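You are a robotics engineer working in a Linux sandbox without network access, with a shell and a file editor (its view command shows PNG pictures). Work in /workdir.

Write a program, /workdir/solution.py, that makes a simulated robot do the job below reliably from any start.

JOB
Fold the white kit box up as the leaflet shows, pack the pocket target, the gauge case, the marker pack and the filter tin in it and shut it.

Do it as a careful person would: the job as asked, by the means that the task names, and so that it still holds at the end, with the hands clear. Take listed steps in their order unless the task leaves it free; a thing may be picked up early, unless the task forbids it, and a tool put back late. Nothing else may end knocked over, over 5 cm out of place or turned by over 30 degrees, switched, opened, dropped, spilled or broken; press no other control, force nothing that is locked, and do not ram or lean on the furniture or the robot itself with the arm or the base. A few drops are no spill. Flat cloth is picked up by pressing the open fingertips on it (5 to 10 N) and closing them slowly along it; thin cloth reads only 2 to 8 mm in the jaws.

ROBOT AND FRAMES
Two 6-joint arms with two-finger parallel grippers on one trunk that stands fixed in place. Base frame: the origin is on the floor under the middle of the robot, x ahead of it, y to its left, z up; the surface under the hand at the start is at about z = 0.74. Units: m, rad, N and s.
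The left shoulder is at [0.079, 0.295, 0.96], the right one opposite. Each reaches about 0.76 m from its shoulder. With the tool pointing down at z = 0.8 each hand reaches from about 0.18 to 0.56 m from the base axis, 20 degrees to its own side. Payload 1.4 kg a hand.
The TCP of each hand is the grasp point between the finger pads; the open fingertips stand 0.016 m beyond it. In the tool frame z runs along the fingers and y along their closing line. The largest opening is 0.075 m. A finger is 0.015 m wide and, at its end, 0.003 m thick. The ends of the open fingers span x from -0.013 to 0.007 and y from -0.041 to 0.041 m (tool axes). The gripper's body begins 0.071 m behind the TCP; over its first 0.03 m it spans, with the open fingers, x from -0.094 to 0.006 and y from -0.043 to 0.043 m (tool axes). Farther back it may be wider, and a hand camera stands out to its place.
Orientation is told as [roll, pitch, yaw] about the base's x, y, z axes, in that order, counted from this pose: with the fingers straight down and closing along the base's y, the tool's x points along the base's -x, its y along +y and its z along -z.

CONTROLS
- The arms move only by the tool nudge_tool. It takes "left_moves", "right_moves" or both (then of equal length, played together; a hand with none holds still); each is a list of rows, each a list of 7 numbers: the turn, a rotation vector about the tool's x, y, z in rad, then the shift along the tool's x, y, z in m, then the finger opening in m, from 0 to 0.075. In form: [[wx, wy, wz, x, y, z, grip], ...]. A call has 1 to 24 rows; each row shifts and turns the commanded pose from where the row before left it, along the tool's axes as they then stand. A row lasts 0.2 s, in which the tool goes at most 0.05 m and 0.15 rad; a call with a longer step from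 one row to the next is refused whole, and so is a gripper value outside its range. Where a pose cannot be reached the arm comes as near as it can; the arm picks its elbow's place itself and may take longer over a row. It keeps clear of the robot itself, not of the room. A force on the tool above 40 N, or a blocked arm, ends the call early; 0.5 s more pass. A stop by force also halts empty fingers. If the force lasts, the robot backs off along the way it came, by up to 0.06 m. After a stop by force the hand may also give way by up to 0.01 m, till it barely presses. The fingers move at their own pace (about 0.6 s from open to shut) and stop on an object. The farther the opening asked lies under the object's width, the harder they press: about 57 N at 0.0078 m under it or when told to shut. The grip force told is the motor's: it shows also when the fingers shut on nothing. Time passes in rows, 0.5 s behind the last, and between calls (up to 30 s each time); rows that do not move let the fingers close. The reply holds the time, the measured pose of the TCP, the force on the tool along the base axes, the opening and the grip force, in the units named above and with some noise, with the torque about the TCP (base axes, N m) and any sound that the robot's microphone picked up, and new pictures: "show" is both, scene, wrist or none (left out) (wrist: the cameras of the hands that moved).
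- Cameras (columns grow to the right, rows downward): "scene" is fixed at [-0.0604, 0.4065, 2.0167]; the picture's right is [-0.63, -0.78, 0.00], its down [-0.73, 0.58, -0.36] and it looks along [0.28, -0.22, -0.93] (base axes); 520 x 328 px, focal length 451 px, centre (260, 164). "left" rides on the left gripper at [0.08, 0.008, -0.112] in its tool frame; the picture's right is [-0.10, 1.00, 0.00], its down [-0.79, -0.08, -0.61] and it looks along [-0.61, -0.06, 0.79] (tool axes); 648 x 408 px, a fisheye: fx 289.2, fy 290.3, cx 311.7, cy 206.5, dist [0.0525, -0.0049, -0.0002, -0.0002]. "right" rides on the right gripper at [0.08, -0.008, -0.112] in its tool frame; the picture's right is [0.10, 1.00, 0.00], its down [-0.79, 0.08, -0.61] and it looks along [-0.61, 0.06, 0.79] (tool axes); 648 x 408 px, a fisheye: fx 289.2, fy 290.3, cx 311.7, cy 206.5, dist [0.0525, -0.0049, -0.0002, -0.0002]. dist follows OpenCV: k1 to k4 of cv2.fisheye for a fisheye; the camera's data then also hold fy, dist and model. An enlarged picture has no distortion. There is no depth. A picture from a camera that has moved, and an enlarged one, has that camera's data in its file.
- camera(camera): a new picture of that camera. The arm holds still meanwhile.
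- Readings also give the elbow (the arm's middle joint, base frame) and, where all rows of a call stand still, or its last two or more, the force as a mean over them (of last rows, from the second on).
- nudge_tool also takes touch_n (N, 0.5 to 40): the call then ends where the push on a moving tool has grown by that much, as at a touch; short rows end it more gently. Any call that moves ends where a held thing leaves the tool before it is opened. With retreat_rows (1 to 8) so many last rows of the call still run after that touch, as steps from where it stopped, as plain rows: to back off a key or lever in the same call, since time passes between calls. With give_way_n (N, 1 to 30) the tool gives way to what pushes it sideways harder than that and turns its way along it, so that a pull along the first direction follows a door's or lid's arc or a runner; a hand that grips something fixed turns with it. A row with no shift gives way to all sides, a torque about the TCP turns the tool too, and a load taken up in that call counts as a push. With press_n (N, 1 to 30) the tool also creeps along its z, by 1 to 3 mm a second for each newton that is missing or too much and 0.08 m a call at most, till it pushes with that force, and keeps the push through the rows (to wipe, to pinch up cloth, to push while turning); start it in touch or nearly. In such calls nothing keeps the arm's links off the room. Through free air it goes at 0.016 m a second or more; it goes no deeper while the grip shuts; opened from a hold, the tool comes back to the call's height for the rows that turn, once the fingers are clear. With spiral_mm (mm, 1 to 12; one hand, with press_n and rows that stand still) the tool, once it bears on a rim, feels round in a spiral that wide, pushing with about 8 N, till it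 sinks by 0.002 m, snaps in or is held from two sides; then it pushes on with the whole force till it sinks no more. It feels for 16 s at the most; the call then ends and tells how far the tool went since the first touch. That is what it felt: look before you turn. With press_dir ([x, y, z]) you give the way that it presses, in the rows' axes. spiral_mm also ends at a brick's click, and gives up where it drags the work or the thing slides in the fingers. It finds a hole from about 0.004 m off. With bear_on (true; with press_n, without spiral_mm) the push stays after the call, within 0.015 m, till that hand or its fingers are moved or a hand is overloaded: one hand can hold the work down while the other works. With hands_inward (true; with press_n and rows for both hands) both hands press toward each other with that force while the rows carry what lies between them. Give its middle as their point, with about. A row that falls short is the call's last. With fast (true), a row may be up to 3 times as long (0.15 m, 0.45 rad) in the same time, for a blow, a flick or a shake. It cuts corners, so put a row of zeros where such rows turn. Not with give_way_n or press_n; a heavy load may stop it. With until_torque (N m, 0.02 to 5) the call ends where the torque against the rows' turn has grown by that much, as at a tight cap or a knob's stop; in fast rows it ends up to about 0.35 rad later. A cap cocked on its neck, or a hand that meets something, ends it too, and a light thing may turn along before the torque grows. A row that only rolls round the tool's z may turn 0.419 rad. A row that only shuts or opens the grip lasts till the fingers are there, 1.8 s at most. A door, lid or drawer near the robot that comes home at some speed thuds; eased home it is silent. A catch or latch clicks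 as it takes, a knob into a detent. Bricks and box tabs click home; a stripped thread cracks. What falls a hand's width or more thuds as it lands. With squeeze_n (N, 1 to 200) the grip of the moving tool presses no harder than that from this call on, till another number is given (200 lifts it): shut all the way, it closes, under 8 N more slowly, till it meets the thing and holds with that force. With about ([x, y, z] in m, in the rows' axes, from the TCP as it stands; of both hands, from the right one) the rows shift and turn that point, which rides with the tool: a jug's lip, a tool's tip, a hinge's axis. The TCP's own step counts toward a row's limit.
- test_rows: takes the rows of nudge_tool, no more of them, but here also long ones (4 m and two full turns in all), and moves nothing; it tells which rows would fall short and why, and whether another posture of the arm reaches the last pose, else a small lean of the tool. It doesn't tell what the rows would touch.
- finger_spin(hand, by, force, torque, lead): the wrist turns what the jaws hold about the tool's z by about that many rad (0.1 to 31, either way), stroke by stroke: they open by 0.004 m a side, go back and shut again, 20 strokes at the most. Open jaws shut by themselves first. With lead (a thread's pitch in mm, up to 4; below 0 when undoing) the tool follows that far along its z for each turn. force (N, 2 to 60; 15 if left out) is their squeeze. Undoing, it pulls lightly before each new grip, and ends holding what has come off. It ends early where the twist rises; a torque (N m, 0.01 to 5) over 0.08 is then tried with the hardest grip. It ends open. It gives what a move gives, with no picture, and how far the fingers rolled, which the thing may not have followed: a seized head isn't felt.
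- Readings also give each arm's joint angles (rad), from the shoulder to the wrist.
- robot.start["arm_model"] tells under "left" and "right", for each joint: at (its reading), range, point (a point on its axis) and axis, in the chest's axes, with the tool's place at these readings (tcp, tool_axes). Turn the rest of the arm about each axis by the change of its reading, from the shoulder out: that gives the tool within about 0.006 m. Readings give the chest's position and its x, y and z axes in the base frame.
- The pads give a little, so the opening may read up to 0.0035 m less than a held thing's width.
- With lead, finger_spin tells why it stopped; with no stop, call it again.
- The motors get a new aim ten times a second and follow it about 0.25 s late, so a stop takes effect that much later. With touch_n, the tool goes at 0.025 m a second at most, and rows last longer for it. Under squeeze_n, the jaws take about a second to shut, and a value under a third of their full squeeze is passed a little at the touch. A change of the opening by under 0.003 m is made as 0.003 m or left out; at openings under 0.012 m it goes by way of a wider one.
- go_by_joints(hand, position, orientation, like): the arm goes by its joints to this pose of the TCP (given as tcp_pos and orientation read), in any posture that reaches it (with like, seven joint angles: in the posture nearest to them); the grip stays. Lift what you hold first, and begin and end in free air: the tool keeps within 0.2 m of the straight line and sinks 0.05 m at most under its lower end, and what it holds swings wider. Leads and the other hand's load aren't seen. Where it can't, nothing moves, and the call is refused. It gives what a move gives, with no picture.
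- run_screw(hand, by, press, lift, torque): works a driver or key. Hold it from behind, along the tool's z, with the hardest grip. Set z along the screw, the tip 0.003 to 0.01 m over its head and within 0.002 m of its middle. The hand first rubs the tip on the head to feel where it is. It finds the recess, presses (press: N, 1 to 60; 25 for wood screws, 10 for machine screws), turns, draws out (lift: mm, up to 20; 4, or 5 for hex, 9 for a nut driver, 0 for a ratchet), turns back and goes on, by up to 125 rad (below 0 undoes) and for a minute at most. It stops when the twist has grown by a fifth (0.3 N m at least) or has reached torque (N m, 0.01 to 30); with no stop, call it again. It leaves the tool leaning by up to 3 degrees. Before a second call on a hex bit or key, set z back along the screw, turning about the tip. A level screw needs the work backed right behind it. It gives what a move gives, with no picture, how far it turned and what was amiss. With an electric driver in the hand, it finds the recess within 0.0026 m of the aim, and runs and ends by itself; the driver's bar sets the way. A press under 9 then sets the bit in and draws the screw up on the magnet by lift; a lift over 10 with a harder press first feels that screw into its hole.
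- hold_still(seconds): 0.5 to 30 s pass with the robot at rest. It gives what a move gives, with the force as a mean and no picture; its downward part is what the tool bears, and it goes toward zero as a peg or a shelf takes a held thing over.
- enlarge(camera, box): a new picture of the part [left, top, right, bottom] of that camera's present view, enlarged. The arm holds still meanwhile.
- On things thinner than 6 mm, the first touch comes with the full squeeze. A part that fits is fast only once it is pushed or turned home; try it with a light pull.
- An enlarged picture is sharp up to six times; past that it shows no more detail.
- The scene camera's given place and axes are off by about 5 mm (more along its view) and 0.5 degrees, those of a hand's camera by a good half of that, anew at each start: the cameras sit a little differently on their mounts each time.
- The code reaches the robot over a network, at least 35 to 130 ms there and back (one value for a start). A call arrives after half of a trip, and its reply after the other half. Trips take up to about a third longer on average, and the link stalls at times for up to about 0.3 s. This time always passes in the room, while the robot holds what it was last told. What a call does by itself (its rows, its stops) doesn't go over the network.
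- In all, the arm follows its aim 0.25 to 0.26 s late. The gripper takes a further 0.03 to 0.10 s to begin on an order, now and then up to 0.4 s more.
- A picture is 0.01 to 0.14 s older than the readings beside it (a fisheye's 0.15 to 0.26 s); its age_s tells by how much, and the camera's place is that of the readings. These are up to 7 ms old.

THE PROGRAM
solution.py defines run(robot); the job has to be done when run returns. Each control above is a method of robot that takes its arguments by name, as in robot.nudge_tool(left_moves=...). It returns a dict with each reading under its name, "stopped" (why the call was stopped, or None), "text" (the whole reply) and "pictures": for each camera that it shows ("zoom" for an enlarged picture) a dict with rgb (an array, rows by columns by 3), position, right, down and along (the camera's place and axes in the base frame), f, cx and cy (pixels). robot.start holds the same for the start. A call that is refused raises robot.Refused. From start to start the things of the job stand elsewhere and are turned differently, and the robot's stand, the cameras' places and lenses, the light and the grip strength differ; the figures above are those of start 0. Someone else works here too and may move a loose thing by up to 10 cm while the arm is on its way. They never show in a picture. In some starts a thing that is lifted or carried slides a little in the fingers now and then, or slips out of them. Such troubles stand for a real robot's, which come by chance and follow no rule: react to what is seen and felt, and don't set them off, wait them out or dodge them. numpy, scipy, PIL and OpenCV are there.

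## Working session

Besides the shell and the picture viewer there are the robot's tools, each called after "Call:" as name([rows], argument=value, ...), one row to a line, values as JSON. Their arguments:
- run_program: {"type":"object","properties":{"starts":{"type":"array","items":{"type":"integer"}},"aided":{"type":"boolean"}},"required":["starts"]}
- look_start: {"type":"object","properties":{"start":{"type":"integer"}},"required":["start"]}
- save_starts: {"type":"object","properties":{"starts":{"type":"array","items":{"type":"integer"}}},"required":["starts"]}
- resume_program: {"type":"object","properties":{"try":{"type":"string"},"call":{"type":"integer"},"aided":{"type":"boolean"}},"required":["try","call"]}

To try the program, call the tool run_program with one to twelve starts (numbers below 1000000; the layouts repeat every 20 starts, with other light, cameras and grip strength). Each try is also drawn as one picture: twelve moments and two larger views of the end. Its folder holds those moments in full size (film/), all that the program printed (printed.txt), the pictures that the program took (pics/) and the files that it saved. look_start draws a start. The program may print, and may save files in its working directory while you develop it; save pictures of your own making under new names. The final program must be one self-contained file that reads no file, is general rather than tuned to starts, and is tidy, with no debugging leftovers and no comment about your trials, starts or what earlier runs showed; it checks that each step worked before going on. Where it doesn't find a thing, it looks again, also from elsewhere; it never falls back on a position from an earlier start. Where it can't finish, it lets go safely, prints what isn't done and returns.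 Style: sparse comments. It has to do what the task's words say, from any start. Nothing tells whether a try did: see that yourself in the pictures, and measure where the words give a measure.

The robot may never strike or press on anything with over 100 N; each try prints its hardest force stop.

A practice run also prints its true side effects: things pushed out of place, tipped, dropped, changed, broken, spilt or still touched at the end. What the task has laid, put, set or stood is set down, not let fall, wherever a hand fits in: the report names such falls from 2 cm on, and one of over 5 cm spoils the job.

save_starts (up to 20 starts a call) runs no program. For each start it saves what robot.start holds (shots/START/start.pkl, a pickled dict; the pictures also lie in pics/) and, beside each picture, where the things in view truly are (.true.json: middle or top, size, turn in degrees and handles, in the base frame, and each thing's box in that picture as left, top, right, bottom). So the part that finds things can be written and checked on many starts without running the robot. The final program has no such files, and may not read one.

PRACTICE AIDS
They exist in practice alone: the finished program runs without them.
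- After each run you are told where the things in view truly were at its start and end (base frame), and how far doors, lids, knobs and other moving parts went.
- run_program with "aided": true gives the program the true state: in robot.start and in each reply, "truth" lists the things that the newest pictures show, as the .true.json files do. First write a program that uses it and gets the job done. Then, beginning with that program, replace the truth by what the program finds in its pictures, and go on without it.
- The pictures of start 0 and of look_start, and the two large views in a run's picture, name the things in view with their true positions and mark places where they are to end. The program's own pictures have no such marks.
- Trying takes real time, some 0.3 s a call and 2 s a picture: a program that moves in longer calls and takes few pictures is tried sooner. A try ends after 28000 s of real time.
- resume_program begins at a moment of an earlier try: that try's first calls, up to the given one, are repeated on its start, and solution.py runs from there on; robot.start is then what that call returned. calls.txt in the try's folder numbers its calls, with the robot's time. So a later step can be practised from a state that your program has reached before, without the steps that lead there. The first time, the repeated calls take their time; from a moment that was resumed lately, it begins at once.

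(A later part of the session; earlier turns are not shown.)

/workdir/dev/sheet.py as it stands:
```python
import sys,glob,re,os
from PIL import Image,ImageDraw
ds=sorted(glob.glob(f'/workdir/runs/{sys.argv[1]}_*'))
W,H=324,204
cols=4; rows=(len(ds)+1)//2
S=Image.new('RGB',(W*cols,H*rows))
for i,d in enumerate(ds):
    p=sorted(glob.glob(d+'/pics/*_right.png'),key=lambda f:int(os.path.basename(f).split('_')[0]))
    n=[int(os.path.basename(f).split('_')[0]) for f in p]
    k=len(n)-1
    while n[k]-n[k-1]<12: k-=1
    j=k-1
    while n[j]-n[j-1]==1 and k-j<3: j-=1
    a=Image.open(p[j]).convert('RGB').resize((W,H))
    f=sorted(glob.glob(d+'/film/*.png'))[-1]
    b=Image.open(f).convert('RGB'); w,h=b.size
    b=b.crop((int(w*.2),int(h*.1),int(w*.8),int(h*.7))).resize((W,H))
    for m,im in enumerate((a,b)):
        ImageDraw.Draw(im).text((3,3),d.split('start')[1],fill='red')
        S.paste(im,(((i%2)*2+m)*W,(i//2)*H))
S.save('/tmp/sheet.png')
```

View /tmp/sheet.png

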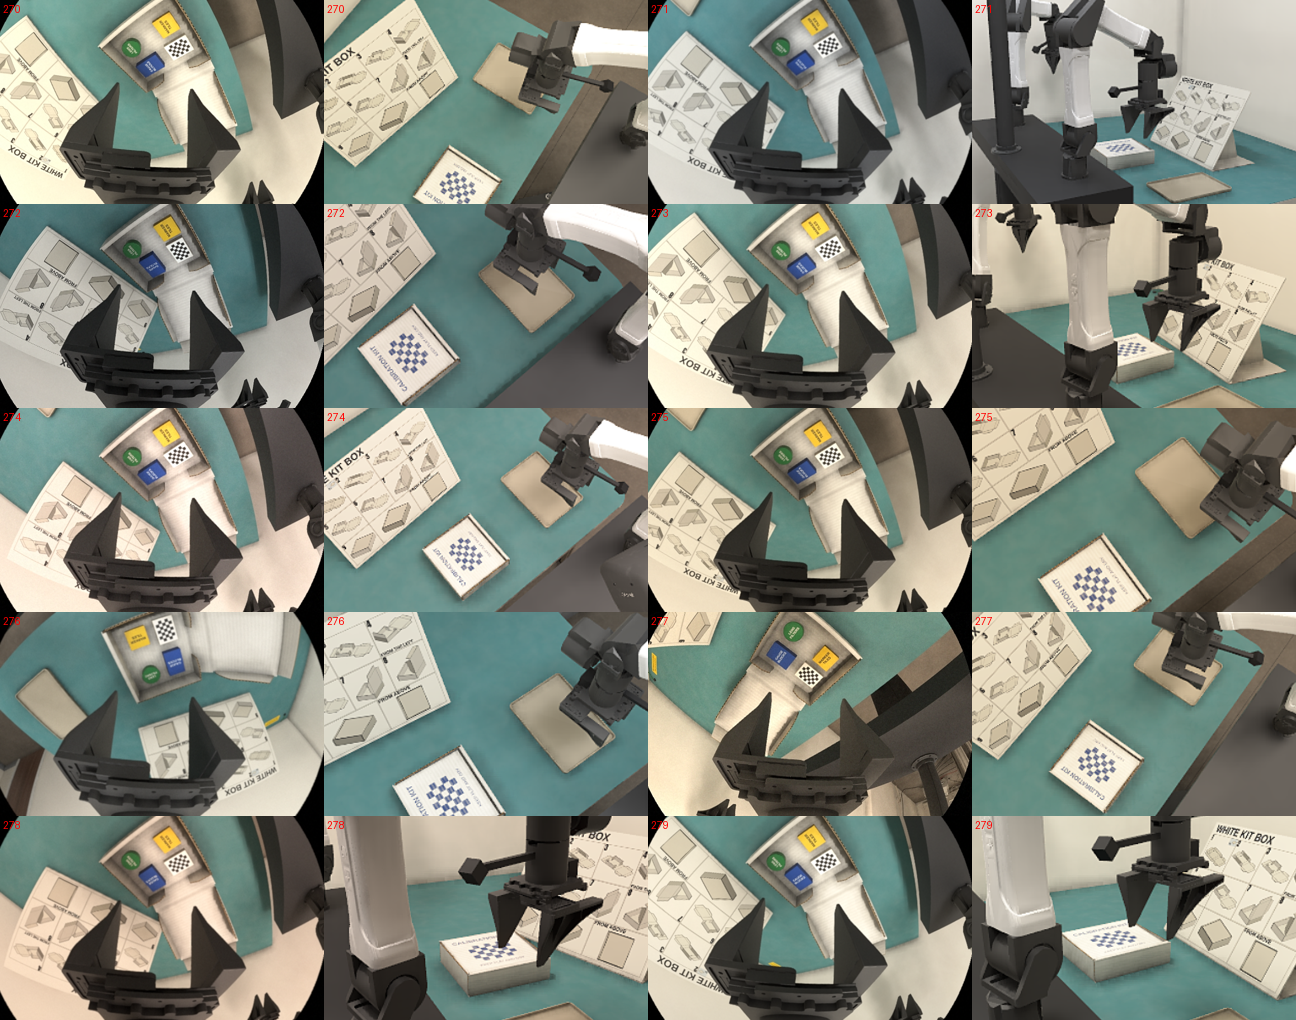

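Call:
run_program(starts=[280,281,282,283,284,285,286,287,288,289])

```text
start 280: the program ran to its end; ended at 1193 s after 477 calls; force stops 1, the hardest at 40 N; side effects: none; picture: runs/130_start280/film.png
truly, at the start (base frame, m): white kit box middle [0.345, 0.301, 0.741], turned 175.0 degrees; pocket target middle [0.293, -0.084, 0.752], turned -90.0 degrees; white kit box inside top [0.344, 0.299, 0.743], turned 175.0 degrees; gauge case middle [0.293, -0.16, 0.754], turned -90.0 degrees; marker pack middle [0.397, -0.084, 0.753], turned -90.0 degrees; filter tin middle [0.397, -0.16, 0.753], turned -90.0 degrees; white kit box back wall middle [0.335, 0.19, 0.741], turned to -0.0 degrees (shut 90.0, open 0.0); white kit box right back ear middle [0.22, 0.201, 0.741], turned to 0.0 degrees (shut 90.0, open 0.0); white kit box left back ear middle [0.45, 0.181, 0.741], turned to 0.0 degrees (shut 90.0, open 0.0); white kit box lid middle [0.326, 0.085, 0.741], turned to 0.0 degrees (shut 90.0, open 0.0); white kit box right side middle [0.229, 0.311, 0.741], turned to 0.0 degrees (shut 90.0, open 0.0); white kit box left side middle [0.46, 0.291, 0.741], turned to 0.0 degrees (shut 90.0, open 0.0); white kit box right lid wing middle [0.221, 0.091, 0.741], turned to 0.0 degrees (shut 90.0, open 0.0); white kit box left lid wing middle [0.431, 0.073, 0.741], turned to 0.0 degrees (shut 90.0, open 0.0); white kit box front wall middle [0.354, 0.411, 0.741], turned to -0.0 degrees (shut 90.0, open 0.0); white kit box wall top middle [0.356, 0.438, 0.741], turned to -0.0 degrees (shut 90.0, open 0.0)
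truly, at the end (base frame, m): white kit box middle [0.378, 0.058, 0.741], turned -3.0 degrees; pocket target middle [0.339, 0.096, 0.751], turned -93.0 degrees; white kit box inside top [0.378, 0.059, 0.743], turned -3.0 degrees; gauge case middle [0.418, 0.094, 0.753], turned 177.0 degrees; marker pack middle [0.33, 0.033, 0.752], turned -93.0 degrees; filter tin middle [0.424, 0.027, 0.752], turned -96.0 degrees; kit goods tray middle [0.345, -0.122, 0.746], turned -90.0 degrees; white kit box wall top middle [0.374, -0.026, 0.79], turned to 83.6 degrees (shut 90.0, open 0.0); white kit box front wall middle [0.374, -0.029, 0.766], turned to 89.4 degrees (shut 90.0, open 0.0); white kit box inner wall middle [0.375, -0.022, 0.767], turned to 95.5 degrees (shut 90.0, open 0.0); white kit box lid flap middle [0.375, -0.017, 0.764], turned to 85.3 degrees (shut 90.0, open 0.0); white kit box left side middle [0.287, 0.062, 0.766], turned to 89.6 degrees (shut 90.0, open 0.0); white kit box left lid wing middle [0.293, 0.066, 0.768], turned to 94.0 degrees (shut 90.0, open 0.0); white kit box lid middle [0.378, 0.065, 0.787], turned to 94.5 degrees (shut 90.0, open 0.0); white kit box right side middle [0.47, 0.054, 0.766], turned to 89.8 degrees (shut 90.0, open 0.0); white kit box right lid wing middle [0.465, 0.058, 0.768], turned to 90.0 degrees (shut 90.0, open 0.0)
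truly, parts that move: white kit box back wall turns from 90 (shut) to 0 (open) degrees: -0 at the start, -1.2 to 90.5 on the way, 90.5 at the end; white kit box right back ear turns from 90 (shut) to 0 (open) degrees: 0 at the start, -27.8 to 155 on the way, 89.6 at the end; white kit box left back ear turns from 90 (shut) to 0 (open) degrees: 0 at the start, -75.3 to 154.2 on the way, 89.8 at the end; white kit box lid turns from 90 (shut) to 0 (open) degrees: 0 at the start, -0.6 to 94.8 on the way, 94.5 at the end; white kit box right side turns from 90 (shut) to 0 (open) degrees: 0 at the start, 0 to 147.8 on the way, 89.8 at the end; white kit box left side turns from 90 (shut) to 0 (open) degrees: 0 at the start, 0 to 162.6 on the way, 89.6 at the end; white kit box right lid wing turns from 90 (shut) to 0 (open) degrees: 0 at the start, 0 to 163.7 on the way, 90 at the end; white kit box left lid wing turns from 90 (shut) to 0 (open) degrees: 0 at the start, 0 to 168.4 on the way, 94 at the end

start 281: the program ran to its end; ended at 1118 s after 461 calls; force stops 0; side effects: none; picture: runs/130_start281/film.png
truly, at the start (base frame, m): white kit box middle [0.402, 0.318, 0.741], turned 177.0 degrees; pocket target middle [0.343, -0.084, 0.752], turned -90.0 degrees; white kit box inside top [0.402, 0.316, 0.743], turned 177.0 degrees; gauge case middle [0.343, -0.16, 0.754], turned -90.0 degrees; marker pack middle [0.447, -0.084, 0.753], turned -90.0 degrees; filter tin middle [0.447, -0.16, 0.753], turned -90.0 degrees; white kit box right back ear middle [0.281, 0.214, 0.741], turned to 0.0 degrees (shut 90.0, open 0.0); white kit box back wall middle [0.396, 0.207, 0.741], turned to -0.0 degrees (shut 90.0, open 0.0); white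 kit box right side middle [0.287, 0.324, 0.741], turned to 0.0 degrees (shut 90.0, open 0.0); white kit box right lid wing middle [0.285, 0.104, 0.741], turned to 0.0 degrees (shut 90.0, open 0.0); white kit box lid middle [0.391, 0.102, 0.741], turned to 0.0 degrees (shut 90.0, open 0.0); white kit box right front ear middle [0.293, 0.436, 0.741], turned to -0.0 degrees (shut 90.0, open 0.0); white kit box left back ear middle [0.512, 0.201, 0.741], turned to 0.0 degrees (shut 90.0, open 0.0); white kit box front wall middle [0.408, 0.428, 0.741], turned to -0.0 degrees (shut 90.0, open 0.0); white kit box left side middle [0.518, 0.311, 0.741], turned to 0.0 degrees (shut 90.0, open 0.0); white kit box left lid wing middle [0.496, 0.093, 0.741], turned to 0.0 degrees (shut 90.0, open 0.0)
truly, at the end (base frame, m): white kit box middle [0.393, 0.057, 0.741], turned -1.0 degrees; pocket target middle [0.35, 0.094, 0.751], turned -91.0 degrees; white kit box inside top [0.393, 0.059, 0.743], turned -1.0 degrees; gauge case middle [0.432, 0.095, 0.753], turned -91.0 degrees; marker pack middle [0.345, 0.032, 0.752], turned -91.0 degrees; filter tin middle [0.44, 0.029, 0.752], turned -91.0 degrees; kit goods tray middle [0.395, -0.122, 0.746], turned -90.0 degrees; white kit box wall top middle [0.391, -0.026, 0.79], turned to 80.7 degrees (shut 90.0, open 0.0); white kit box front wall middle [0.391, -0.029, 0.766], turned to 89.5 degrees (shut 90.0, open 0.0); white kit box inner wall middle [0.391, -0.022, 0.767], turned to 98.3 degrees (shut 90.0, open 0.0); white kit box lid flap middle [0.391, -0.018, 0.764], turned to 85.1 degrees (shut 90.0, open 0.0); white kit box left side middle [0.301, 0.059, 0.766], turned to 89.6 degrees (shut 90.0, open 0.0); white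 kit box left lid wing middle [0.307, 0.064, 0.768], turned to 93.9 degrees (shut 90.0, open 0.0); white kit box lid middle [0.393, 0.064, 0.786], turned to 94.7 degrees (shut 90.0, open 0.0); white kit box right lid wing middle [0.478, 0.06, 0.768], turned to 94.7 degrees (shut 90.0, open 0.0); white kit box right side middle [0.484, 0.055, 0.766], turned to 89.6 degrees (shut 90.0, open 0.0)
truly, parts that move: white kit box right back ear turns from 90 (shut) to 0 (open) degrees: 0 at the start, -14.3 to 154.9 on the way, 89.5 at the end; white kit box back wall turns from 90 (shut) to 0 (open) degrees: -0 at the start, -1.1 to 89.3 on the way, 38.3 at the end; white kit box right side turns from 90 (shut) to 0 (open) degrees: 0 at the start, 0 to 142.8 on the way, 89.6 at the end; white kit box right lid wing turns from 90 (shut) to 0 (open) degrees: 0 at the start, 0 to 170.8 on the way, 94.7 at the end; white kit box lid turns from 90 (shut) to 0 (open) degrees: 0 at the start, -0.8 to 94.7 on the way, 94.7 at the end; white kit box right front ear turns from 90 (shut) to 0 (open) degrees: -0 at the start, -14 to 155.4 on the way, 89.6 at the end; white kit box left back ear turns from 90 (shut) to 0 (open) degrees: 0 at the start, -77.7 to 154.7 on the way, 89.5 at the end; white kit box front wall turns from 90 (shut) to 0 (open) degrees: -0 at the start, -0.1 to 90.6 on the way, 89.5 at the end

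start 282: the program ran to its end; ended at 1328 s after 524 calls; force stops 2, the hardest at 40 N; side effects: none; picture: runs/130_start282/film.png
truly, at the start (base frame, m): white kit box middle [0.518, 0.29, 0.741], turned -166.0 degrees; pocket target middle [0.443, -0.134, 0.752], turned -90.0 degrees; white kit box inside top [0.518, 0.288, 0.743], turned -166.0 degrees; gauge case middle [0.443, -0.21, 0.754], turned -90.0 degrees; marker pack middle [0.547, -0.134, 0.753], turned -90.0 degrees; filter tin middle [0.547, -0.21, 0.753], turned -90.0 degrees; white kit box right back ear middle [0.432, 0.155, 0.741], turned to 0.0 degrees (shut 90.0, open 0.0); white kit box right side middle [0.405, 0.262, 0.741], turned to 0.0 degrees (shut 90.0, open 0.0); white kit box right lid wing middle [0.468, 0.052, 0.741], turned to 0.0 degrees (shut 90.0, open 0.0); white kit box back wall middle [0.544, 0.183, 0.741], turned to -0.0 degrees (shut 90.0, open 0.0); white kit box right front ear middle [0.379, 0.371, 0.741], turned to -0.0 degrees (shut 90.0, open 0.0); white kit box lid middle [0.57, 0.08, 0.741], turned to 0.0 degrees (shut 90.0, open 0.0); white kit box lid flap middle [0.594, -0.018, 0.741], turned to 0.0 degrees (shut 90.0, open 0.0); white kit box front wall middle [0.491, 0.398, 0.741], turned to -0.0 degrees (shut 90.0, open 0.0); white kit box wall top middle [0.485, 0.424, 0.741], turned to -0.0 degrees (shut 90.0, open 0.0); kit goods tray middle [0.495, -0.172, 0.746], turned -90.0 degrees
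truly, at the end (base frame, m): white kit box middle [0.393, 0.066, 0.741], turned 3.0 degrees; pocket target middle [0.351, 0.099, 0.751], turned -87.0 degrees; white kit box inside top [0.393, 0.068, 0.743], turned 3.0 degrees; gauge case middle [0.432, 0.105, 0.753], turned -87.0 degrees; white kit box wall top middle [0.398, -0.017, 0.79], turned to 82.7 degrees (shut 90.0, open 0.0); kit goods tray middle [0.495, -0.172, 0.746], turned -90.0 degrees; white kit box front wall middle [0.398, -0.021, 0.766], turned to 89.4 degrees (shut 90.0, open 0.0); white kit box inner wall middle [0.398, -0.014, 0.767], turned to 96.4 degrees (shut 90.0, open 0.0); white kit box lid flap middle [0.397, -0.009, 0.765], turned to 85.5 degrees (shut 90.0, open 0.0); white kit box left side middle [0.302, 0.061, 0.766], turned to 89.6 degrees (shut 90.0, open 0.0); white kit box left lid wing middle [0.307, 0.065, 0.768], turned to 92.8 degrees (shut 90.0, open 0.0); white kit box lid middle [0.393, 0.073, 0.787], turned to 94.2 degrees (shut 90.0, open 0.0); white kit box right lid wing middle [0.477, 0.075, 0.769], turned to 98.7 degrees (shut 90.0, open 0.0); white kit box right side middle [0.485, 0.071, 0.766], turned to 89.6 degrees (shut 90.0, open 0.0); white kit box left back ear middle [0.324, 0.145, 0.766], turned to 90.0 degrees (shut 90.0, open 0.0)
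truly, parts that move: white kit box right back ear turns from 90 (shut) to 0 (open) degrees: 0 at the start, -30.2 to 154.6 on the way, 89.4 at the end; white kit box right side turns from 90 (shut) to 0 (open) degrees: 0 at the start, 0 to 148.8 on the way, 89.6 at the end; white kit box right lid wing turns from 90 (shut) to 0 (open) degrees: 0 at the start, 0 to 172 on the way, 98.7 at the end; white kit box back wall turns from 90 (shut) to 0 (open) degrees: -0 at the start, -1.1 to 87.9 on the way, 87.5 at the end; white kit box right front ear turns from 90 (shut) to 0 (open) degrees: -0 at the start, -29.7 to 154.9 on the way, 89.6 at the end; white kit box lid turns from 90 (shut) to 0 (open) degrees: 0 at the start, -0.7 to 94.7 on the way, 94.2 at the end; white kit box lid flap turns from 90 (shut) to 0 (open) degrees: 0 at the start, -0.1 to 128 on the way, 85.5 at the end; white kit box front wall turns from 90 (shut) to 0 (open) degrees: -0 at the start, -0.1 to 90.6 on the way, 89.4 at the end

start 283: the program ran to its end; ended at 1200 s after 483 calls; force stops 0; side effects: none; picture: runs/130_start283/film.png
truly, at the start (base frame, m): white kit box middle [0.465, 0.198, 0.741], turned -179.0 degrees; pocket target middle [0.392, -0.186, 0.752], turned -89.0 degrees; white kit box inside top [0.465, 0.196, 0.743], turned -179.0 degrees; gauge case middle [0.393, -0.262, 0.754], turned -89.0 degrees; marker pack middle [0.496, -0.185, 0.753], turned -89.0 degrees; filter tin middle [0.497, -0.261, 0.753], turned -89.0 degrees; white kit box right back ear middle [0.351, 0.086, 0.741], turned to 0.0 degrees (shut 90.0, open 0.0); white kit box right side middle [0.349, 0.196, 0.741], turned to 0.0 degrees (shut 90.0, open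 0.0); white kit box right lid wing middle [0.362, -0.023, 0.741], turned to 0.0 degrees (shut 90.0, open 0.0); white kit box back wall middle [0.466, 0.087, 0.741], turned to -0.0 degrees (shut 90.0, open 0.0); white kit box right front ear middle [0.348, 0.309, 0.741], turned to -0.0 degrees (shut 90.0, open 0.0); white kit box lid middle [0.468, -0.018, 0.741], turned to 0.0 degrees (shut 90.0, open 0.0); white kit box front wall middle [0.463, 0.309, 0.741], turned to -0.0 degrees (shut 90.0, open 0.0); white kit box wall top middle [0.463, 0.336, 0.741], turned to -0.0 degrees (shut 90.0, open 0.0); white kit box left back ear middle [0.582, 0.089, 0.741], turned to 0.0 degrees (shut 90.0, open 0.0); white kit box left side middle [0.58, 0.2, 0.741], turned to 0.0 degrees (shut 90.0, open 0.0)
truly, at the end (base frame, m): white kit box middle [0.395, 0.063, 0.741], turned 0.0 degrees; pocket target middle [0.354, 0.098, 0.751], turned -90.0 degrees; white kit box inside top [0.395, 0.065, 0.743], turned 0.0 degrees; marker pack middle [0.35, 0.036, 0.752], turned -89.0 degrees; kit goods tray middle [0.445, -0.223, 0.746], turned -89.0 degrees; white kit box wall top middle [0.395, -0.02, 0.79], turned to 82.5 degrees (shut 90.0, open 0.0); white kit box front wall middle [0.395, -0.023, 0.766], turned to 89.4 degrees (shut 90.0, open 0.0); white kit box inner wall middle [0.395, -0.016, 0.767], turned to 96.5 degrees (shut 90.0, open 0.0); white kit box lid flap middle [0.395, -0.012, 0.764], turned to 85.2 degrees (shut 90.0, open 0.0); white kit box left side middle [0.304, 0.064, 0.766], turned to 89.6 degrees (shut 90.0, open 0.0); white kit box left lid wing middle [0.309, 0.068, 0.768], turned to 93.4 degrees (shut 90.0, open 0.0); white kit box lid middle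 [0.395, 0.07, 0.786], turned to 94.6 degrees (shut 90.0, open 0.0); white kit box right lid wing middle [0.48, 0.068, 0.768], turned to 95.3 degrees (shut 90.0, open 0.0); white kit box right side middle [0.487, 0.063, 0.766], turned to 90.2 degrees (shut 90.0, open 0.0); white kit box left back ear middle [0.331, 0.147, 0.766], turned to 90.0 degrees (shut 90.0, open 0.0)
truly, parts that move: white kit box right back ear turns from 90 (shut) to 0 (open) degrees: 0 at the start, -45.2 to 155 on the way, 89.5 at the end; white kit box right side turns from 90 (shut) to 0 (open) degrees: 0 at the start, 0 to 153.8 on the way, 90.2 at the end; white kit box right lid wing turns from 90 (shut) to 0 (open) degrees: 0 at the start, 0 to 171.8 on the way, 95.3 at the end; white kit box back wall turns from 90 (shut) to 0 (open) degrees: -0 at the start, -0.9 to 90.5 on the way, 88.3 at the end; white kit box right front ear turns from 90 (shut) to 0 (open) degrees: -0 at the start, -44.9 to 155.1 on the way, 89.6 at the end; white kit box lid turns from 90 (shut) to 0 (open) degrees: 0 at the start, -0.5 to 94.8 on the way, 94.6 at the end; white kit box front wall turns from 90 (shut) to 0 (open) degrees: -0 at the start, -0.3 to 90.7 on the way, 89.4 at the end; white kit box wall top turns from 90 (shut) to 0 (open) degrees: -0 at the start, -0 to 83.6 on the way, 82.5 at the end

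start 284: the program ran to its end; ended at 1356 s after 538 calls; force stops 1, the hardest at 40 N; side effects: none; picture: runs/130_start284/film.png
truly, at the start (base frame, m): white kit box middle [0.483, 0.223, 0.741], turned 173.0 degrees; pocket target middle [0.393, -0.184, 0.752], turned -90.0 degrees; white kit box inside top [0.483, 0.221, 0.743], turned 173.0 degrees; gauge case middle [0.393, -0.26, 0.754], turned -90.0 degrees; marker pack middle [0.497, -0.184, 0.753], turned -90.0 degrees; filter tin middle [0.497, -0.26, 0.753], turned -90.0 degrees; white kit box right back ear middle [0.355, 0.128, 0.741], turned to 0.0 degrees (shut 90.0, open 0.0); white kit box right lid wing middle [0.351, 0.018, 0.741], turned to 0.0 degrees (shut 90.0, open 0.0); white kit box right side middle [0.368, 0.237, 0.741], turned to 0.0 degrees (shut 90.0, open 0.0); white kit box lid middle [0.456, 0.008, 0.741], turned to 0.0 degrees (shut 90.0, open 0.0); white kit box back wall middle [0.469, 0.113, 0.741], turned to -0.0 degrees (shut 90.0, open 0.0); white kit box lid flap middle [0.443, -0.092, 0.741], turned to 0.0 degrees (shut 90.0, open 0.0); white kit box right front ear middle [0.382, 0.349, 0.741], turned to -0.0 degrees (shut 90.0, open 0.0); white kit box left lid wing middle [0.56, -0.008, 0.741], turned to 0.0 degrees (shut 90.0, open 0.0); kit goods tray middle [0.445, -0.222, 0.746], turned -90.0 degrees; white kit box left back ear middle [0.584, 0.099, 0.741], turned to 0.0 degrees (shut 90.0, open 0.0)
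truly, at the end (base frame, m): white kit box middle [0.382, 0.064, 0.741], turned -3.0 degrees; pocket target middle [0.342, 0.1, 0.751], turned -93.0 degrees; white kit box inside top [0.382, 0.066, 0.743], turned -3.0 degrees; kit goods tray middle [0.445, -0.222, 0.746], turned -90.0 degrees; white kit box wall top middle [0.378, -0.019, 0.79], turned to 83.3 degrees (shut 90.0, open 0.0); white kit box front wall middle [0.378, -0.022, 0.766], turned to 89.4 degrees (shut 90.0, open 0.0); white kit box inner wall middle [0.378, -0.015, 0.767], turned to 95.8 degrees (shut 90.0, open 0.0); white kit box lid flap middle [0.378, -0.011, 0.763], turned to 85.0 degrees (shut 90.0, open 0.0); white kit box left side middle [0.29, 0.069, 0.766], turned to 89.6 degrees (shut 90.0, open 0.0); white kit box left lid wing middle [0.297, 0.073, 0.768], turned to 94.2 degrees (shut 90.0, open 0.0); white kit box lid middle [0.382, 0.071, 0.786], turned to 94.7 degrees (shut 90.0, open 0.0); white kit box right lid wing middle [0.467, 0.065, 0.768], turned to 96.3 degrees (shut 90.0, open 0.0); white kit box right side middle [0.473, 0.06, 0.766], turned to 89.9 degrees (shut 90.0, open 0.0); white kit box left back ear middle [0.321, 0.151, 0.766], turned to 90.0 degrees (shut 90.0, open 0.0)
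truly, parts that move: white kit box right back ear turns from 90 (shut) to 0 (open) degrees: 0 at the start, -56.5 to 154.9 on the way, 89.4 at the end; white kit box right lid wing turns from 90 (shut) to 0 (open) degrees: 0 at the start, 0 to 172 on the way, 96.3 at the end; white kit box right side turns from 90 (shut) to 0 (open) degrees: 0 at the start, 0 to 157.3 on the way, 89.9 at the end; white kit box lid turns from 90 (shut) to 0 (open) degrees: 0 at the start, -0.7 to 94.8 on the way, 94.7 at the end; white kit box back wall turns from 90 (shut) to 0 (open) degrees: -0 at the start, -1.6 to 90.5 on the way, 90.5 at the end; white kit box lid flap turns from 90 (shut) to 0 (open) degrees: 0 at the start, -0.1 to 128 on the way, 85 at the end; white kit box right front ear turns from 90 (shut) to 0 (open) degrees: -0 at the start, -56.1 to 155.3 on the way, 89.6 at the end; white kit box left lid wing turns from 90 (shut) to 0 (open) degrees: 0 at the start, 0 to 168.2 on the way, 94.2 at the end

start 285: the program ran to its end; ended at 1284 s after 512 calls; force stops 0; side effects: none; picture: runs/130_start285/film.png
truly, at the start (base frame, m): white kit box middle [0.514, 0.272, 0.741], turned 165.0 degrees; pocket target middle [0.393, -0.134, 0.752], turned -90.0 degrees; white kit box inside top [0.513, 0.27, 0.743], turned 165.0 degrees; gauge case middle [0.393, -0.21, 0.754], turned -90.0 degrees; marker pack middle [0.497, -0.134, 0.753], turned -90.0 degrees; filter tin middle [0.497, -0.21, 0.753], turned -90.0 degrees; white kit box right back ear middle [0.373, 0.196, 0.741], turned to 0.0 degrees (shut 90.0, open 0.0); white kit box right lid wing middle [0.354, 0.088, 0.741], turned to 0.0 degrees (shut 90.0, open 0.0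); white kit box right side middle [0.402, 0.302, 0.741], turned to 0.0 degrees (shut 90.0, open 0.0); white kit box back wall middle [0.484, 0.165, 0.741], turned to -0.0 degrees (shut 90.0, open 0.0); white kit box lid middle [0.457, 0.063, 0.741], turned to 0.0 degrees (shut 90.0, open 0.0); white kit box lid flap middle [0.43, -0.034, 0.741], turned to 0.0 degrees (shut 90.0, open 0.0); kit goods tray middle [0.445, -0.172, 0.746], turned -90.0 degrees; white kit box right front ear middle [0.431, 0.411, 0.741], turned to -0.0 degrees (shut 90.0, open 0.0); white kit box left lid wing middle [0.558, 0.033, 0.741], turned to 0.0 degrees (shut 90.0, open 0.0); white kit box left back ear middle [0.596, 0.136, 0.741], turned to 0.0 degrees (shut 90.0, open 0.0)
truly, at the end (base frame, m): white kit box middle [0.4, 0.065, 0.741], turned -2.0 degrees; pocket target middle [0.36, 0.104, 0.751], turned -92.0 degrees; white kit box inside top [0.4, 0.067, 0.743], turned -2.0 degrees; gauge case middle [0.44, 0.101, 0.753], turned -91.0 degrees; marker pack middle [0.354, 0.04, 0.752], turned -93.0 degrees; filter tin middle [0.45, 0.035, 0.752], turned -93.0 degrees; kit goods tray middle [0.445, -0.172, 0.746], turned -90.0 degrees; white kit box left front ear middle [0.334, -0.016, 0.766], turned to 89.6 degrees (shut 90.0, open 0.0); white kit box wall top middle [0.396, -0.019, 0.79], turned to 85.5 degrees (shut 90.0, open 0.0); white kit box front wall middle [0.396, -0.022, 0.766], turned to 89.4 degrees (shut 90.0, open 0.0); white kit box inner wall middle [0.396, -0.015, 0.766], turned to 93.6 degrees (shut 90.0, open 0.0); white kit box lid flap middle [0.397, -0.01, 0.764], turned to 85.2 degrees (shut 90.0, open 0.0); white kit box left side middle [0.308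, 0.069, 0.766], turned to 89.6 degrees (shut 90.0, open 0.0); white kit box left lid wing middle [0.314, 0.073, 0.768], turned to 94.1 degrees (shut 90.0, open 0.0); white kit box lid middle [0.4, 0.072, 0.787], turned to 94.5 degrees (shut 90.0, open 0.0); white kit box right lid wing middle [0.486, 0.066, 0.768], turned to 93.7 degrees (shut 90.0, open 0.0)
truly, parts that move: white kit box right back ear turns from 90 (shut) to 0 (open) degrees: 0 at the start, -47.7 to 155 on the way, 89.5 at the end; white kit box right lid wing turns from 90 (shut) to 0 (open) degrees: 0 at the start, 0 to 163.8 on the way, 93.7 at the end; white kit box right side turns from 90 (shut) to 0 (open) degrees: 0 at the start, 0 to 154.5 on the way, 90 at the end; white kit box back wall turns from 90 (shut) to 0 (open) degrees: -0 at the start, -0.8 to 90.5 on the way, 90.5 at the end; white kit box lid turns from 90 (shut) to 0 (open) degrees: 0 at the start, -0.8 to 94.8 on the way, 94.5 at the end; white kit box lid flap turns from 90 (shut) to 0 (open) degrees: 0 at the start, -0.1 to 127.8 on the way, 85.2 at the end; white kit box right front ear turns from 90 (shut) to 0 (open) degrees: -0 at the start, -47.3 to 155 on the way, 89.6 at the end; white kit box left lid wing turns from 90 (shut) to 0 (open) degrees: 0 at the start, 0 to 167.8 on the way, 94.1 at the end

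start 286: the program ran to its end; ended at 1287 s after 522 calls; force stops 0; side effects: none; picture: runs/130_start286/film.png
truly, at the start (base frame, m): white kit box middle [0.522, 0.226, 0.741], turned 141.0 degrees; pocket target middle [0.443, -0.184, 0.752], turned -90.0 degrees; white kit box inside top [0.521, 0.225, 0.743], turned 141.0 degrees; gauge case middle [0.443, -0.26, 0.754], turned -90.0 degrees; marker pack middle [0.547, -0.184, 0.753], turned -90.0 degrees; filter tin middle [0.547, -0.26, 0.753], turned -90.0 degrees; white kit box right lid wing middle [0.301, 0.123, 0.741], turned to 0.0 degrees (shut 90.0, open 0.0); white kit box lid flap middle [0.321, -0.019, 0.741], turned to 0.0 degrees (shut 90.0, open 0.0); white kit box lid middle [0.385, 0.059, 0.741], turned to -0.0 degrees (shut 90.0, open 0.0); white kit box right back ear middle [0.363, 0.214, 0.741], turned to 0.0 degrees (shut 90.0, open 0.0); white kit box back wall middle [0.452, 0.141, 0.741], turned to -0.0 degrees (shut 90.0, open 0.0); white kit box left lid wing middle [0.465, -0.01, 0.741], turned to 0.0 degrees (shut 90.0, open 0.0); kit goods tray middle [0.495, -0.222, 0.746], turned -90.0 degrees; white kit box left back ear middle [0.542, 0.068, 0.741], turned to 0.0 degrees (shut 90.0, open 0.0); white kit box right side middle [0.432, 0.3, 0.741], turned to 0.0 degrees (shut 90.0, open 0.0)
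truly, at the end (base frame, m): white kit box middle [0.397, 0.066, 0.741], turned -2.0 degrees; pocket target middle [0.356, 0.104, 0.751], turned -92.0 degrees; white kit box inside top [0.397, 0.067, 0.743], turned -2.0 degrees; kit goods tray middle [0.495, -0.222, 0.746], turned -90.0 degrees; white kit box wall top middle [0.395, -0.018, 0.79], turned to 86.7 degrees (shut 90.0, open 0.0); white kit box front wall middle [0.394, -0.021, 0.766], turned to 89.4 degrees (shut 90.0, open 0.0); white kit box inner wall middle [0.395, -0.014, 0.766], turned to 92.4 degrees (shut 90.0, open 0.0); white kit box lid flap middle [0.395, -0.01, 0.763], turned to 84.9 degrees (shut 90.0, open 0.0); white kit box left side middle [0.306, 0.068, 0.766], turned to 89.6 degrees (shut 90.0, open 0.0); white kit box left lid wing middle [0.311, 0.073, 0.767], turned to 92.9 degrees (shut 90.0, open 0.0); white kit box lid middle [0.397, 0.073, 0.786], turned to 94.8 degrees (shut 90.0, open 0.0); white kit box right lid wing middle [0.482, 0.068, 0.768], turned to 96.1 degrees (shut 90.0, open 0.0); white kit box right side middle [0.489, 0.063, 0.766], turned to 90.1 degrees (shut 90.0, open 0.0); white kit box left back ear middle [0.335, 0.151, 0.766], turned to 89.5 degrees (shut 90.0, open 0.0)
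truly, parts that move: white kit box right lid wing turns from 90 (shut) to 0 (open) degrees: 0 at the start, 0 to 172 on the way, 96.1 at the end; white kit box lid flap turns from 90 (shut) to 0 (open) degrees: 0 at the start, -0.1 to 128.1 on the way, 84.9 at the end; white kit box lid turns from 90 (shut) to 0 (open) degrees: -0 at the start, -0.7 to 94.8 on the way, 94.8 at the end; white kit box right back ear turns from 90 (shut) to 0 (open) degrees: 0 at the start, -78.8 to 155.2 on the way, 89.5 at the end; white kit box back wall turns from 90 (shut) to 0 (open) degrees: -0 at the start, -0.7 to 90.5 on the way, 87.5 at the end; white kit box left lid wing turns from 90 (shut) to 0 (open) degrees: 0 at the start, 0 to 169.4 on the way, 92.9 at the end; white kit box left back ear turns from 90 (shut) to 0 (open) degrees: 0 at the start, -78.4 to 154.4 on the way, 89.5 at the end; white kit box right side turns from 90 (shut) to 0 (open) degrees: 0 at the start, 0 to 163.2 on the way, 90.1 at the end

start 287: the program ran to its end; ended at 1420 s after 584 calls; force stops 0; side effects: none; picture: runs/130_start287/film.png
truly, at the start (base frame, m): white kit box middle [0.4, 0.323, 0.741], turned 157.0 degrees; pocket target middle [0.343, -0.084, 0.752], turned -90.0 degrees; white kit box inside top [0.4, 0.321, 0.743], turned 157.0 degrees; gauge case middle [0.343, -0.16, 0.754], turned -90.0 degrees; marker pack middle [0.447, -0.084, 0.753], turned -90.0 degrees; filter tin middle [0.447, -0.16, 0.753], turned -90.0 degrees; white kit box back wall middle [0.357, 0.221, 0.741], turned to -0.0 degrees (shut 90.0, open 0.0); white kit box right back ear middle [0.251, 0.267, 0.741], turned to 0.0 degrees (shut 90.0, open 0.0);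 white kit box lid middle [0.315, 0.124, 0.741], turned to 0.0 degrees (shut 90.0, open 0.0); white kit box right lid wing middle [0.217, 0.163, 0.741], turned to 0.0 degrees (shut 90.0, open 0.0); white kit box right side middle [0.294, 0.368, 0.741], turned to 0.0 degrees (shut 90.0, open 0.0); white kit box left back ear middle [0.463, 0.176, 0.741], turned to 0.0 degrees (shut 90.0, open 0.0); white kit box left lid wing middle [0.411, 0.079, 0.741], turned to 0.0 degrees (shut 90.0, open 0.0); white kit box left side middle [0.507, 0.277, 0.741], turned to 0.0 degrees (shut 90.0, open 0.0); white kit box lid flap middle [0.275, 0.031, 0.741], turned to 0.0 degrees (shut 90.0, open 0.0); white kit box front wall middle [0.444, 0.425, 0.741], turned to -0.0 degrees (shut 90.0, open 0.0)
truly, at the end (base frame, m): white kit box middle [0.399, 0.058, 0.741], turned -2.0 degrees; pocket target middle [0.358, 0.093, 0.751], turned -92.0 degrees; white kit box inside top [0.399, 0.06, 0.743], turned -2.0 degrees; gauge case middle [0.438, 0.093, 0.753], turned -92.0 degrees; marker pack middle [0.35, 0.03, 0.752], turned -92.0 degrees; filter tin middle [0.446, 0.028, 0.752], turned -92.0 degrees; kit goods tray middle [0.395, -0.122, 0.746], turned -90.0 degrees; white kit box wall top middle [0.397, -0.026, 0.79], turned to 82.2 degrees (shut 90.0, open 0.0); white kit box front wall middle [0.396, -0.029, 0.766], turned to 89.5 degrees (shut 90.0, open 0.0); white kit box inner wall middle [0.397, -0.022, 0.767], turned to 96.9 degrees (shut 90.0, open 0.0); white kit box lid flap middle [0.397, -0.017, 0.763], turned to 85.0 degrees (shut 90.0, open 0.0); white kit box left side middle [0.308, 0.061, 0.766], turned to 89.6 degrees (shut 90.0, open 0.0); white kit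 box left lid wing middle [0.313, 0.065, 0.767], turned to 92.8 degrees (shut 90.0, open 0.0); white kit box lid middle [0.4, 0.065, 0.786], turned to 94.8 degrees (shut 90.0, open 0.0); white kit box right side middle [0.491, 0.055, 0.766], turned to 90.0 degrees (shut 90.0, open 0.0); white kit box right lid wing middle [0.485, 0.06, 0.767], turned to 93.8 degrees (shut 90.0, open 0.0)
truly, parts that move: white kit box back wall turns from 90 (shut) to 0 (open) degrees: -0 at the start, -1.3 to 89.2 on the way, 38.3 at the end; white kit box right back ear turns from 90 (shut) to 0 (open) degrees: 0 at the start, -44.1 to 155 on the way, 89.5 at the end; white kit box lid turns from 90 (shut) to 0 (open) degrees: 0 at the start, -1 to 94.8 on the way, 94.8 at the end; white kit box right lid wing turns from 90 (shut) to 0 (open) degrees: 0 at the start, 0 to 170.6 on the way, 93.8 at the end; white kit box right side turns from 90 (shut) to 0 (open) degrees: 0 at the start, 0 to 153.4 on the way, 90 at the end; white kit box left back ear turns from 90 (shut) to 0 (open) degrees: 0 at the start, -77.8 to 154.5 on the way, 89.5 at the end; white kit box left lid wing turns from 90 (shut) to 0 (open) degrees: 0 at the start, 0 to 167.9 on the way, 92.8 at the end; white kit box left side turns from 90 (shut) to 0 (open) degrees: 0 at the start, 0 to 162.9 on the way, 89.6 at the end

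start 288: the program ran to its end; ended at 1326 s after 535 calls; force stops 0; side effects: none; picture: runs/130_start288/film.png
truly, at the start (base frame, m): white kit box middle [0.4, 0.28, 0.741], turned -165.0 degrees; pocket target middle [0.343, -0.134, 0.752], turned -90.0 degrees; white kit box inside top [0.4, 0.278, 0.743], turned -165.0 degrees; gauge case middle [0.343, -0.21, 0.754], turned -90.0 degrees; marker pack middle [0.447, -0.134, 0.753], turned -90.0 degrees; filter tin middle [0.447, -0.21, 0.753], turned -90.0 degrees; white kit box right back ear middle [0.316, 0.144, 0.741], turned to 0.0 degrees (shut 90.0, open 0.0); white kit box back wall middle [0.428, 0.173, 0.741], turned to -0.0 degrees (shut 90.0, open 0.0); kit goods tray middle [0.395, -0.172, 0.746], turned -90.0 degrees; white kit box right side middle [0.288, 0.25, 0.741], turned to 0.0 degrees (shut 90.0, open 0.0); white kit box right lid wing middle [0.354, 0.041, 0.741], turned to 0.0 degrees (shut 90.0, open 0.0); white kit box lid middle [0.455, 0.071, 0.741], turned to 0.0 degrees (shut 90.0, open 0.0); white kit box left back ear middle [0.54, 0.203, 0.741], turned to 0.0 degrees (shut 90.0, open 0.0); white kit box lid flap middle [0.481, -0.027, 0.741], turned to 0.0 degrees (shut 90.0, open 0.0); white kit box left lid wing middle [0.558, 0.095, 0.741], turned to 0.0 degrees (shut 90.0, open 0.0); white kit box left side middle [0.512, 0.309, 0.741], turned to 0.0 degrees (shut 90.0, open 0.0)
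truly, at the end (base frame, m): white kit box middle [0.378, 0.071, 0.741], turned 1.0 degrees; pocket target middle [0.336, 0.104, 0.751], turned -90.0 degrees; white kit box inside top [0.378, 0.072, 0.743], turned 1.0 degrees; marker pack middle [0.332, 0.042, 0.752], turned -91.0 degrees; kit goods tray middle [0.395, -0.172, 0.746], turned -90.0 degrees; white kit box wall top middle [0.38, -0.013, 0.79], turned to 86.5 degrees (shut 90.0, open 0.0); white kit box front wall middle [0.38, -0.016, 0.766], turned to 89.4 degrees (shut 90.0, open 0.0); white kit box inner wall middle [0.38, -0.009, 0.766], turned to 92.6 degrees (shut 90.0, open 0.0); white kit box lid flap middle [0.38, -0.005, 0.764], turned to 85.2 degrees (shut 90.0, open 0.0); white kit box left side middle [0.287, 0.069, 0.766], turned to 89.6 degrees (shut 90.0, open 0.0); white kit box left lid wing middle [0.292, 0.073, 0.768], turned to 93.4 degrees (shut 90.0, open 0.0); white kit box lid middle [0.378, 0.078, 0.787], turned to 94.5 degrees (shut 90.0, open 0.0); white kit box right side middle [0.47, 0.072, 0.766], turned to 90.1 degrees (shut 90.0, open 0.0); white kit box right lid wing middle [0.465, 0.077, 0.768], turned to 91.6 degrees (shut 90.0, open 0.0); white kit box left back ear middle [0.312, 0.153, 0.766], turned to 89.7 degrees (shut 90.0, open 0.0)
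truly, parts that move: white kit box right back ear turns from 90 (shut) to 0 (open) degrees: 0 at the start, -51.8 to 154.6 on the way, 89.5 at the end; white kit box back wall turns from 90 (shut) to 0 (open) degrees: -0 at the start, -0.6 to 90.5 on the way, 90 at the end; white kit box right side turns from 90 (shut) to 0 (open) degrees: 0 at the start, 0 to 155.8 on the way, 90.1 at the end; white kit box right lid wing turns from 90 (shut) to 0 (open) degrees: 0 at the start, 0 to 167.2 on the way, 91.6 at the end; white kit box lid turns from 90 (shut) to 0 (open) degrees: 0 at the start, -0.7 to 94.8 on the way, 94.5 at the end; white kit box left back ear turns from 90 (shut) to 0 (open) degrees: 0 at the start, -74.5 to 155.1 on the way, 89.7 at the end; white kit box lid flap turns from 90 (shut) to 0 (open) degrees: 0 at the start, -0.1 to 127.8 on the way, 85.2 at the end; white kit box left lid wing turns from 90 (shut) to 0 (open) degrees: 0 at the start, 0 to 169.4 on the way, 93.4 at the end

start 289: the program ran to its end; ended at 1209 s after 494 calls; force stops 0; side effects: none; picture: runs/130_start289/film.png
truly, at the start (base frame, m): white kit box middle [0.413, 0.218, 0.741], turned -171.0 degrees; pocket target middle [0.343, -0.184, 0.752], turned -90.0 degrees; white kit box inside top [0.414, 0.216, 0.743], turned -171.0 degrees; gauge case middle [0.343, -0.26, 0.754], turned -90.0 degrees; marker pack middle [0.447, -0.184, 0.753], turned -90.0 degrees; filter tin middle [0.447, -0.26, 0.753], turned -90.0 degrees; white kit box right back ear middle [0.317, 0.09, 0.741], turned to 0.0 degrees (shut 90.0, open 0.0); white kit box right side middle [0.299, 0.199, 0.741], turned to 0.0 degrees (shut 90.0, open 0.0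); white kit box back wall middle [0.431, 0.109, 0.741], turned to -0.0 degrees (shut 90.0, open 0.0); white kit box right lid wing middle [0.345, -0.016, 0.741], turned to 0.0 degrees (shut 90.0, open 0.0); white kit box lid middle [0.449, 0.005, 0.741], turned to 0.0 degrees (shut 90.0, open 0.0); white kit box right front ear middle [0.281, 0.31, 0.741], turned to -0.0 degrees (shut 90.0, open 0.0); kit goods tray middle [0.395, -0.222, 0.746], turned -90.0 degrees; white kit box left back ear middle [0.545, 0.128, 0.741], turned to 0.0 degrees (shut 90.0, open 0.0); white kit box front wall middle [0.395, 0.327, 0.741], turned to -0.0 degrees (shut 90.0, open 0.0); white kit box left side middle [0.527, 0.237, 0.741], turned to 0.0 degrees (shut 90.0, open 0.0)
truly, at the end (base frame, m): white kit box middle [0.394, 0.068, 0.741], turned 0.0 degrees; pocket target middle [0.351, 0.103, 0.751], turned -91.0 degrees; white kit box inside top [0.394, 0.069, 0.743], turned 0.0 degrees; marker pack middle [0.347, 0.04, 0.752], turned -90.0 degrees; kit goods tray middle [0.395, -0.222, 0.746], turned -90.0 degrees; white kit box wall top middle [0.393, -0.016, 0.79], turned to 80.6 degrees (shut 90.0, open 0.0); white kit box front wall middle [0.393, -0.019, 0.766], turned to 89.5 degrees (shut 90.0, open 0.0); white kit box inner wall middle [0.393, -0.012, 0.767], turned to 98.5 degrees (shut 90.0, open 0.0); white kit box lid flap middle [0.393, -0.008, 0.763], turned to 85.1 degrees (shut 90.0, open 0.0); white kit box left side middle [0.302, 0.068, 0.766], turned to 89.6 degrees (shut 90.0, open 0.0); white kit box left lid wing middle [0.308, 0.073, 0.768], turned to 93.3 degrees (shut 90.0, open 0.0); white kit box lid middle [0.394, 0.075, 0.786], turned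 to 94.7 degrees (shut 90.0, open 0.0); white kit box right lid wing middle [0.479, 0.072, 0.768], turned to 95.4 degrees (shut 90.0, open 0.0); white kit box right side middle [0.485, 0.067, 0.766], turned to 90.5 degrees (shut 90.0, open 0.0); white kit box left back ear middle [0.33, 0.151, 0.766], turned to 90.3 degrees (shut 90.0, open 0.0); white kit box back wall middle [0.395, 0.155, 0.766], turned to 87.6 degrees (shut 90.0, open 0.0)
truly, parts that move: white kit box right back ear turns from 90 (shut) to 0 (open) degrees: 0 at the start, -78.5 to 155.1 on the way, 89.5 at the end; white kit box right side turns from 90 (shut) to 0 (open) degrees: 0 at the start, 0 to 162.7 on the way, 90.5 at the end; white kit box back wall turns from 90 (shut) to 0 (open) degrees: -0 at the start, -1.1 to 90.5 on the way, 87.6 at the end; white kit box right lid wing turns from 90 (shut) to 0 (open) degrees: 0 at the start, 0 to 172 on the way, 95.4 at the end; white kit box lid turns from 90 (shut) to 0 (open) degrees: 0 at the start, -0.8 to 94.7 on the way, 94.7 at the end; white kit box right front ear turns from 90 (shut) to 0 (open) degrees: -0 at the start, -78.1 to 154.8 on the way, 89.6 at the end; white kit box left back ear turns from 90 (shut) to 0 (open) degrees: 0 at the start, -76.5 to 154.8 on the way, 90.3 at the end; white kit box front wall turns from 90 (shut) to 0 (open) degrees: -0 at the start, -0.1 to 90.6 on the way, 89.5 at the end
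```

```bash
cd /workdir/runs; for r in 130_*; do echo "== $r [$(cat $r/printed.txt | tr '\n' ' ' | cut -c1-200)]"; done; cut -d' ' -f4- 129_*/calls.txt 130_*/calls.txt | sort | uniq -c | sort -rn | head; ls 130_start280 ; cd ../dev; python3 sheet.py 130; cmp ../solution.py final_v2.py && echo same
```

```text
== 130_start280 []
== 130_start281 []
== 130_start282 []
== 130_start283 []
== 130_start284 []
== 130_start285 []
== 130_start286 []
== 130_start287 []
== 130_start288 []
== 130_start289 []
   9082 nudge_tool
    914 go_by_joints
    127 hold_still
calls.txt
film
film.png
pics
printed.txt
solution.py
same
```

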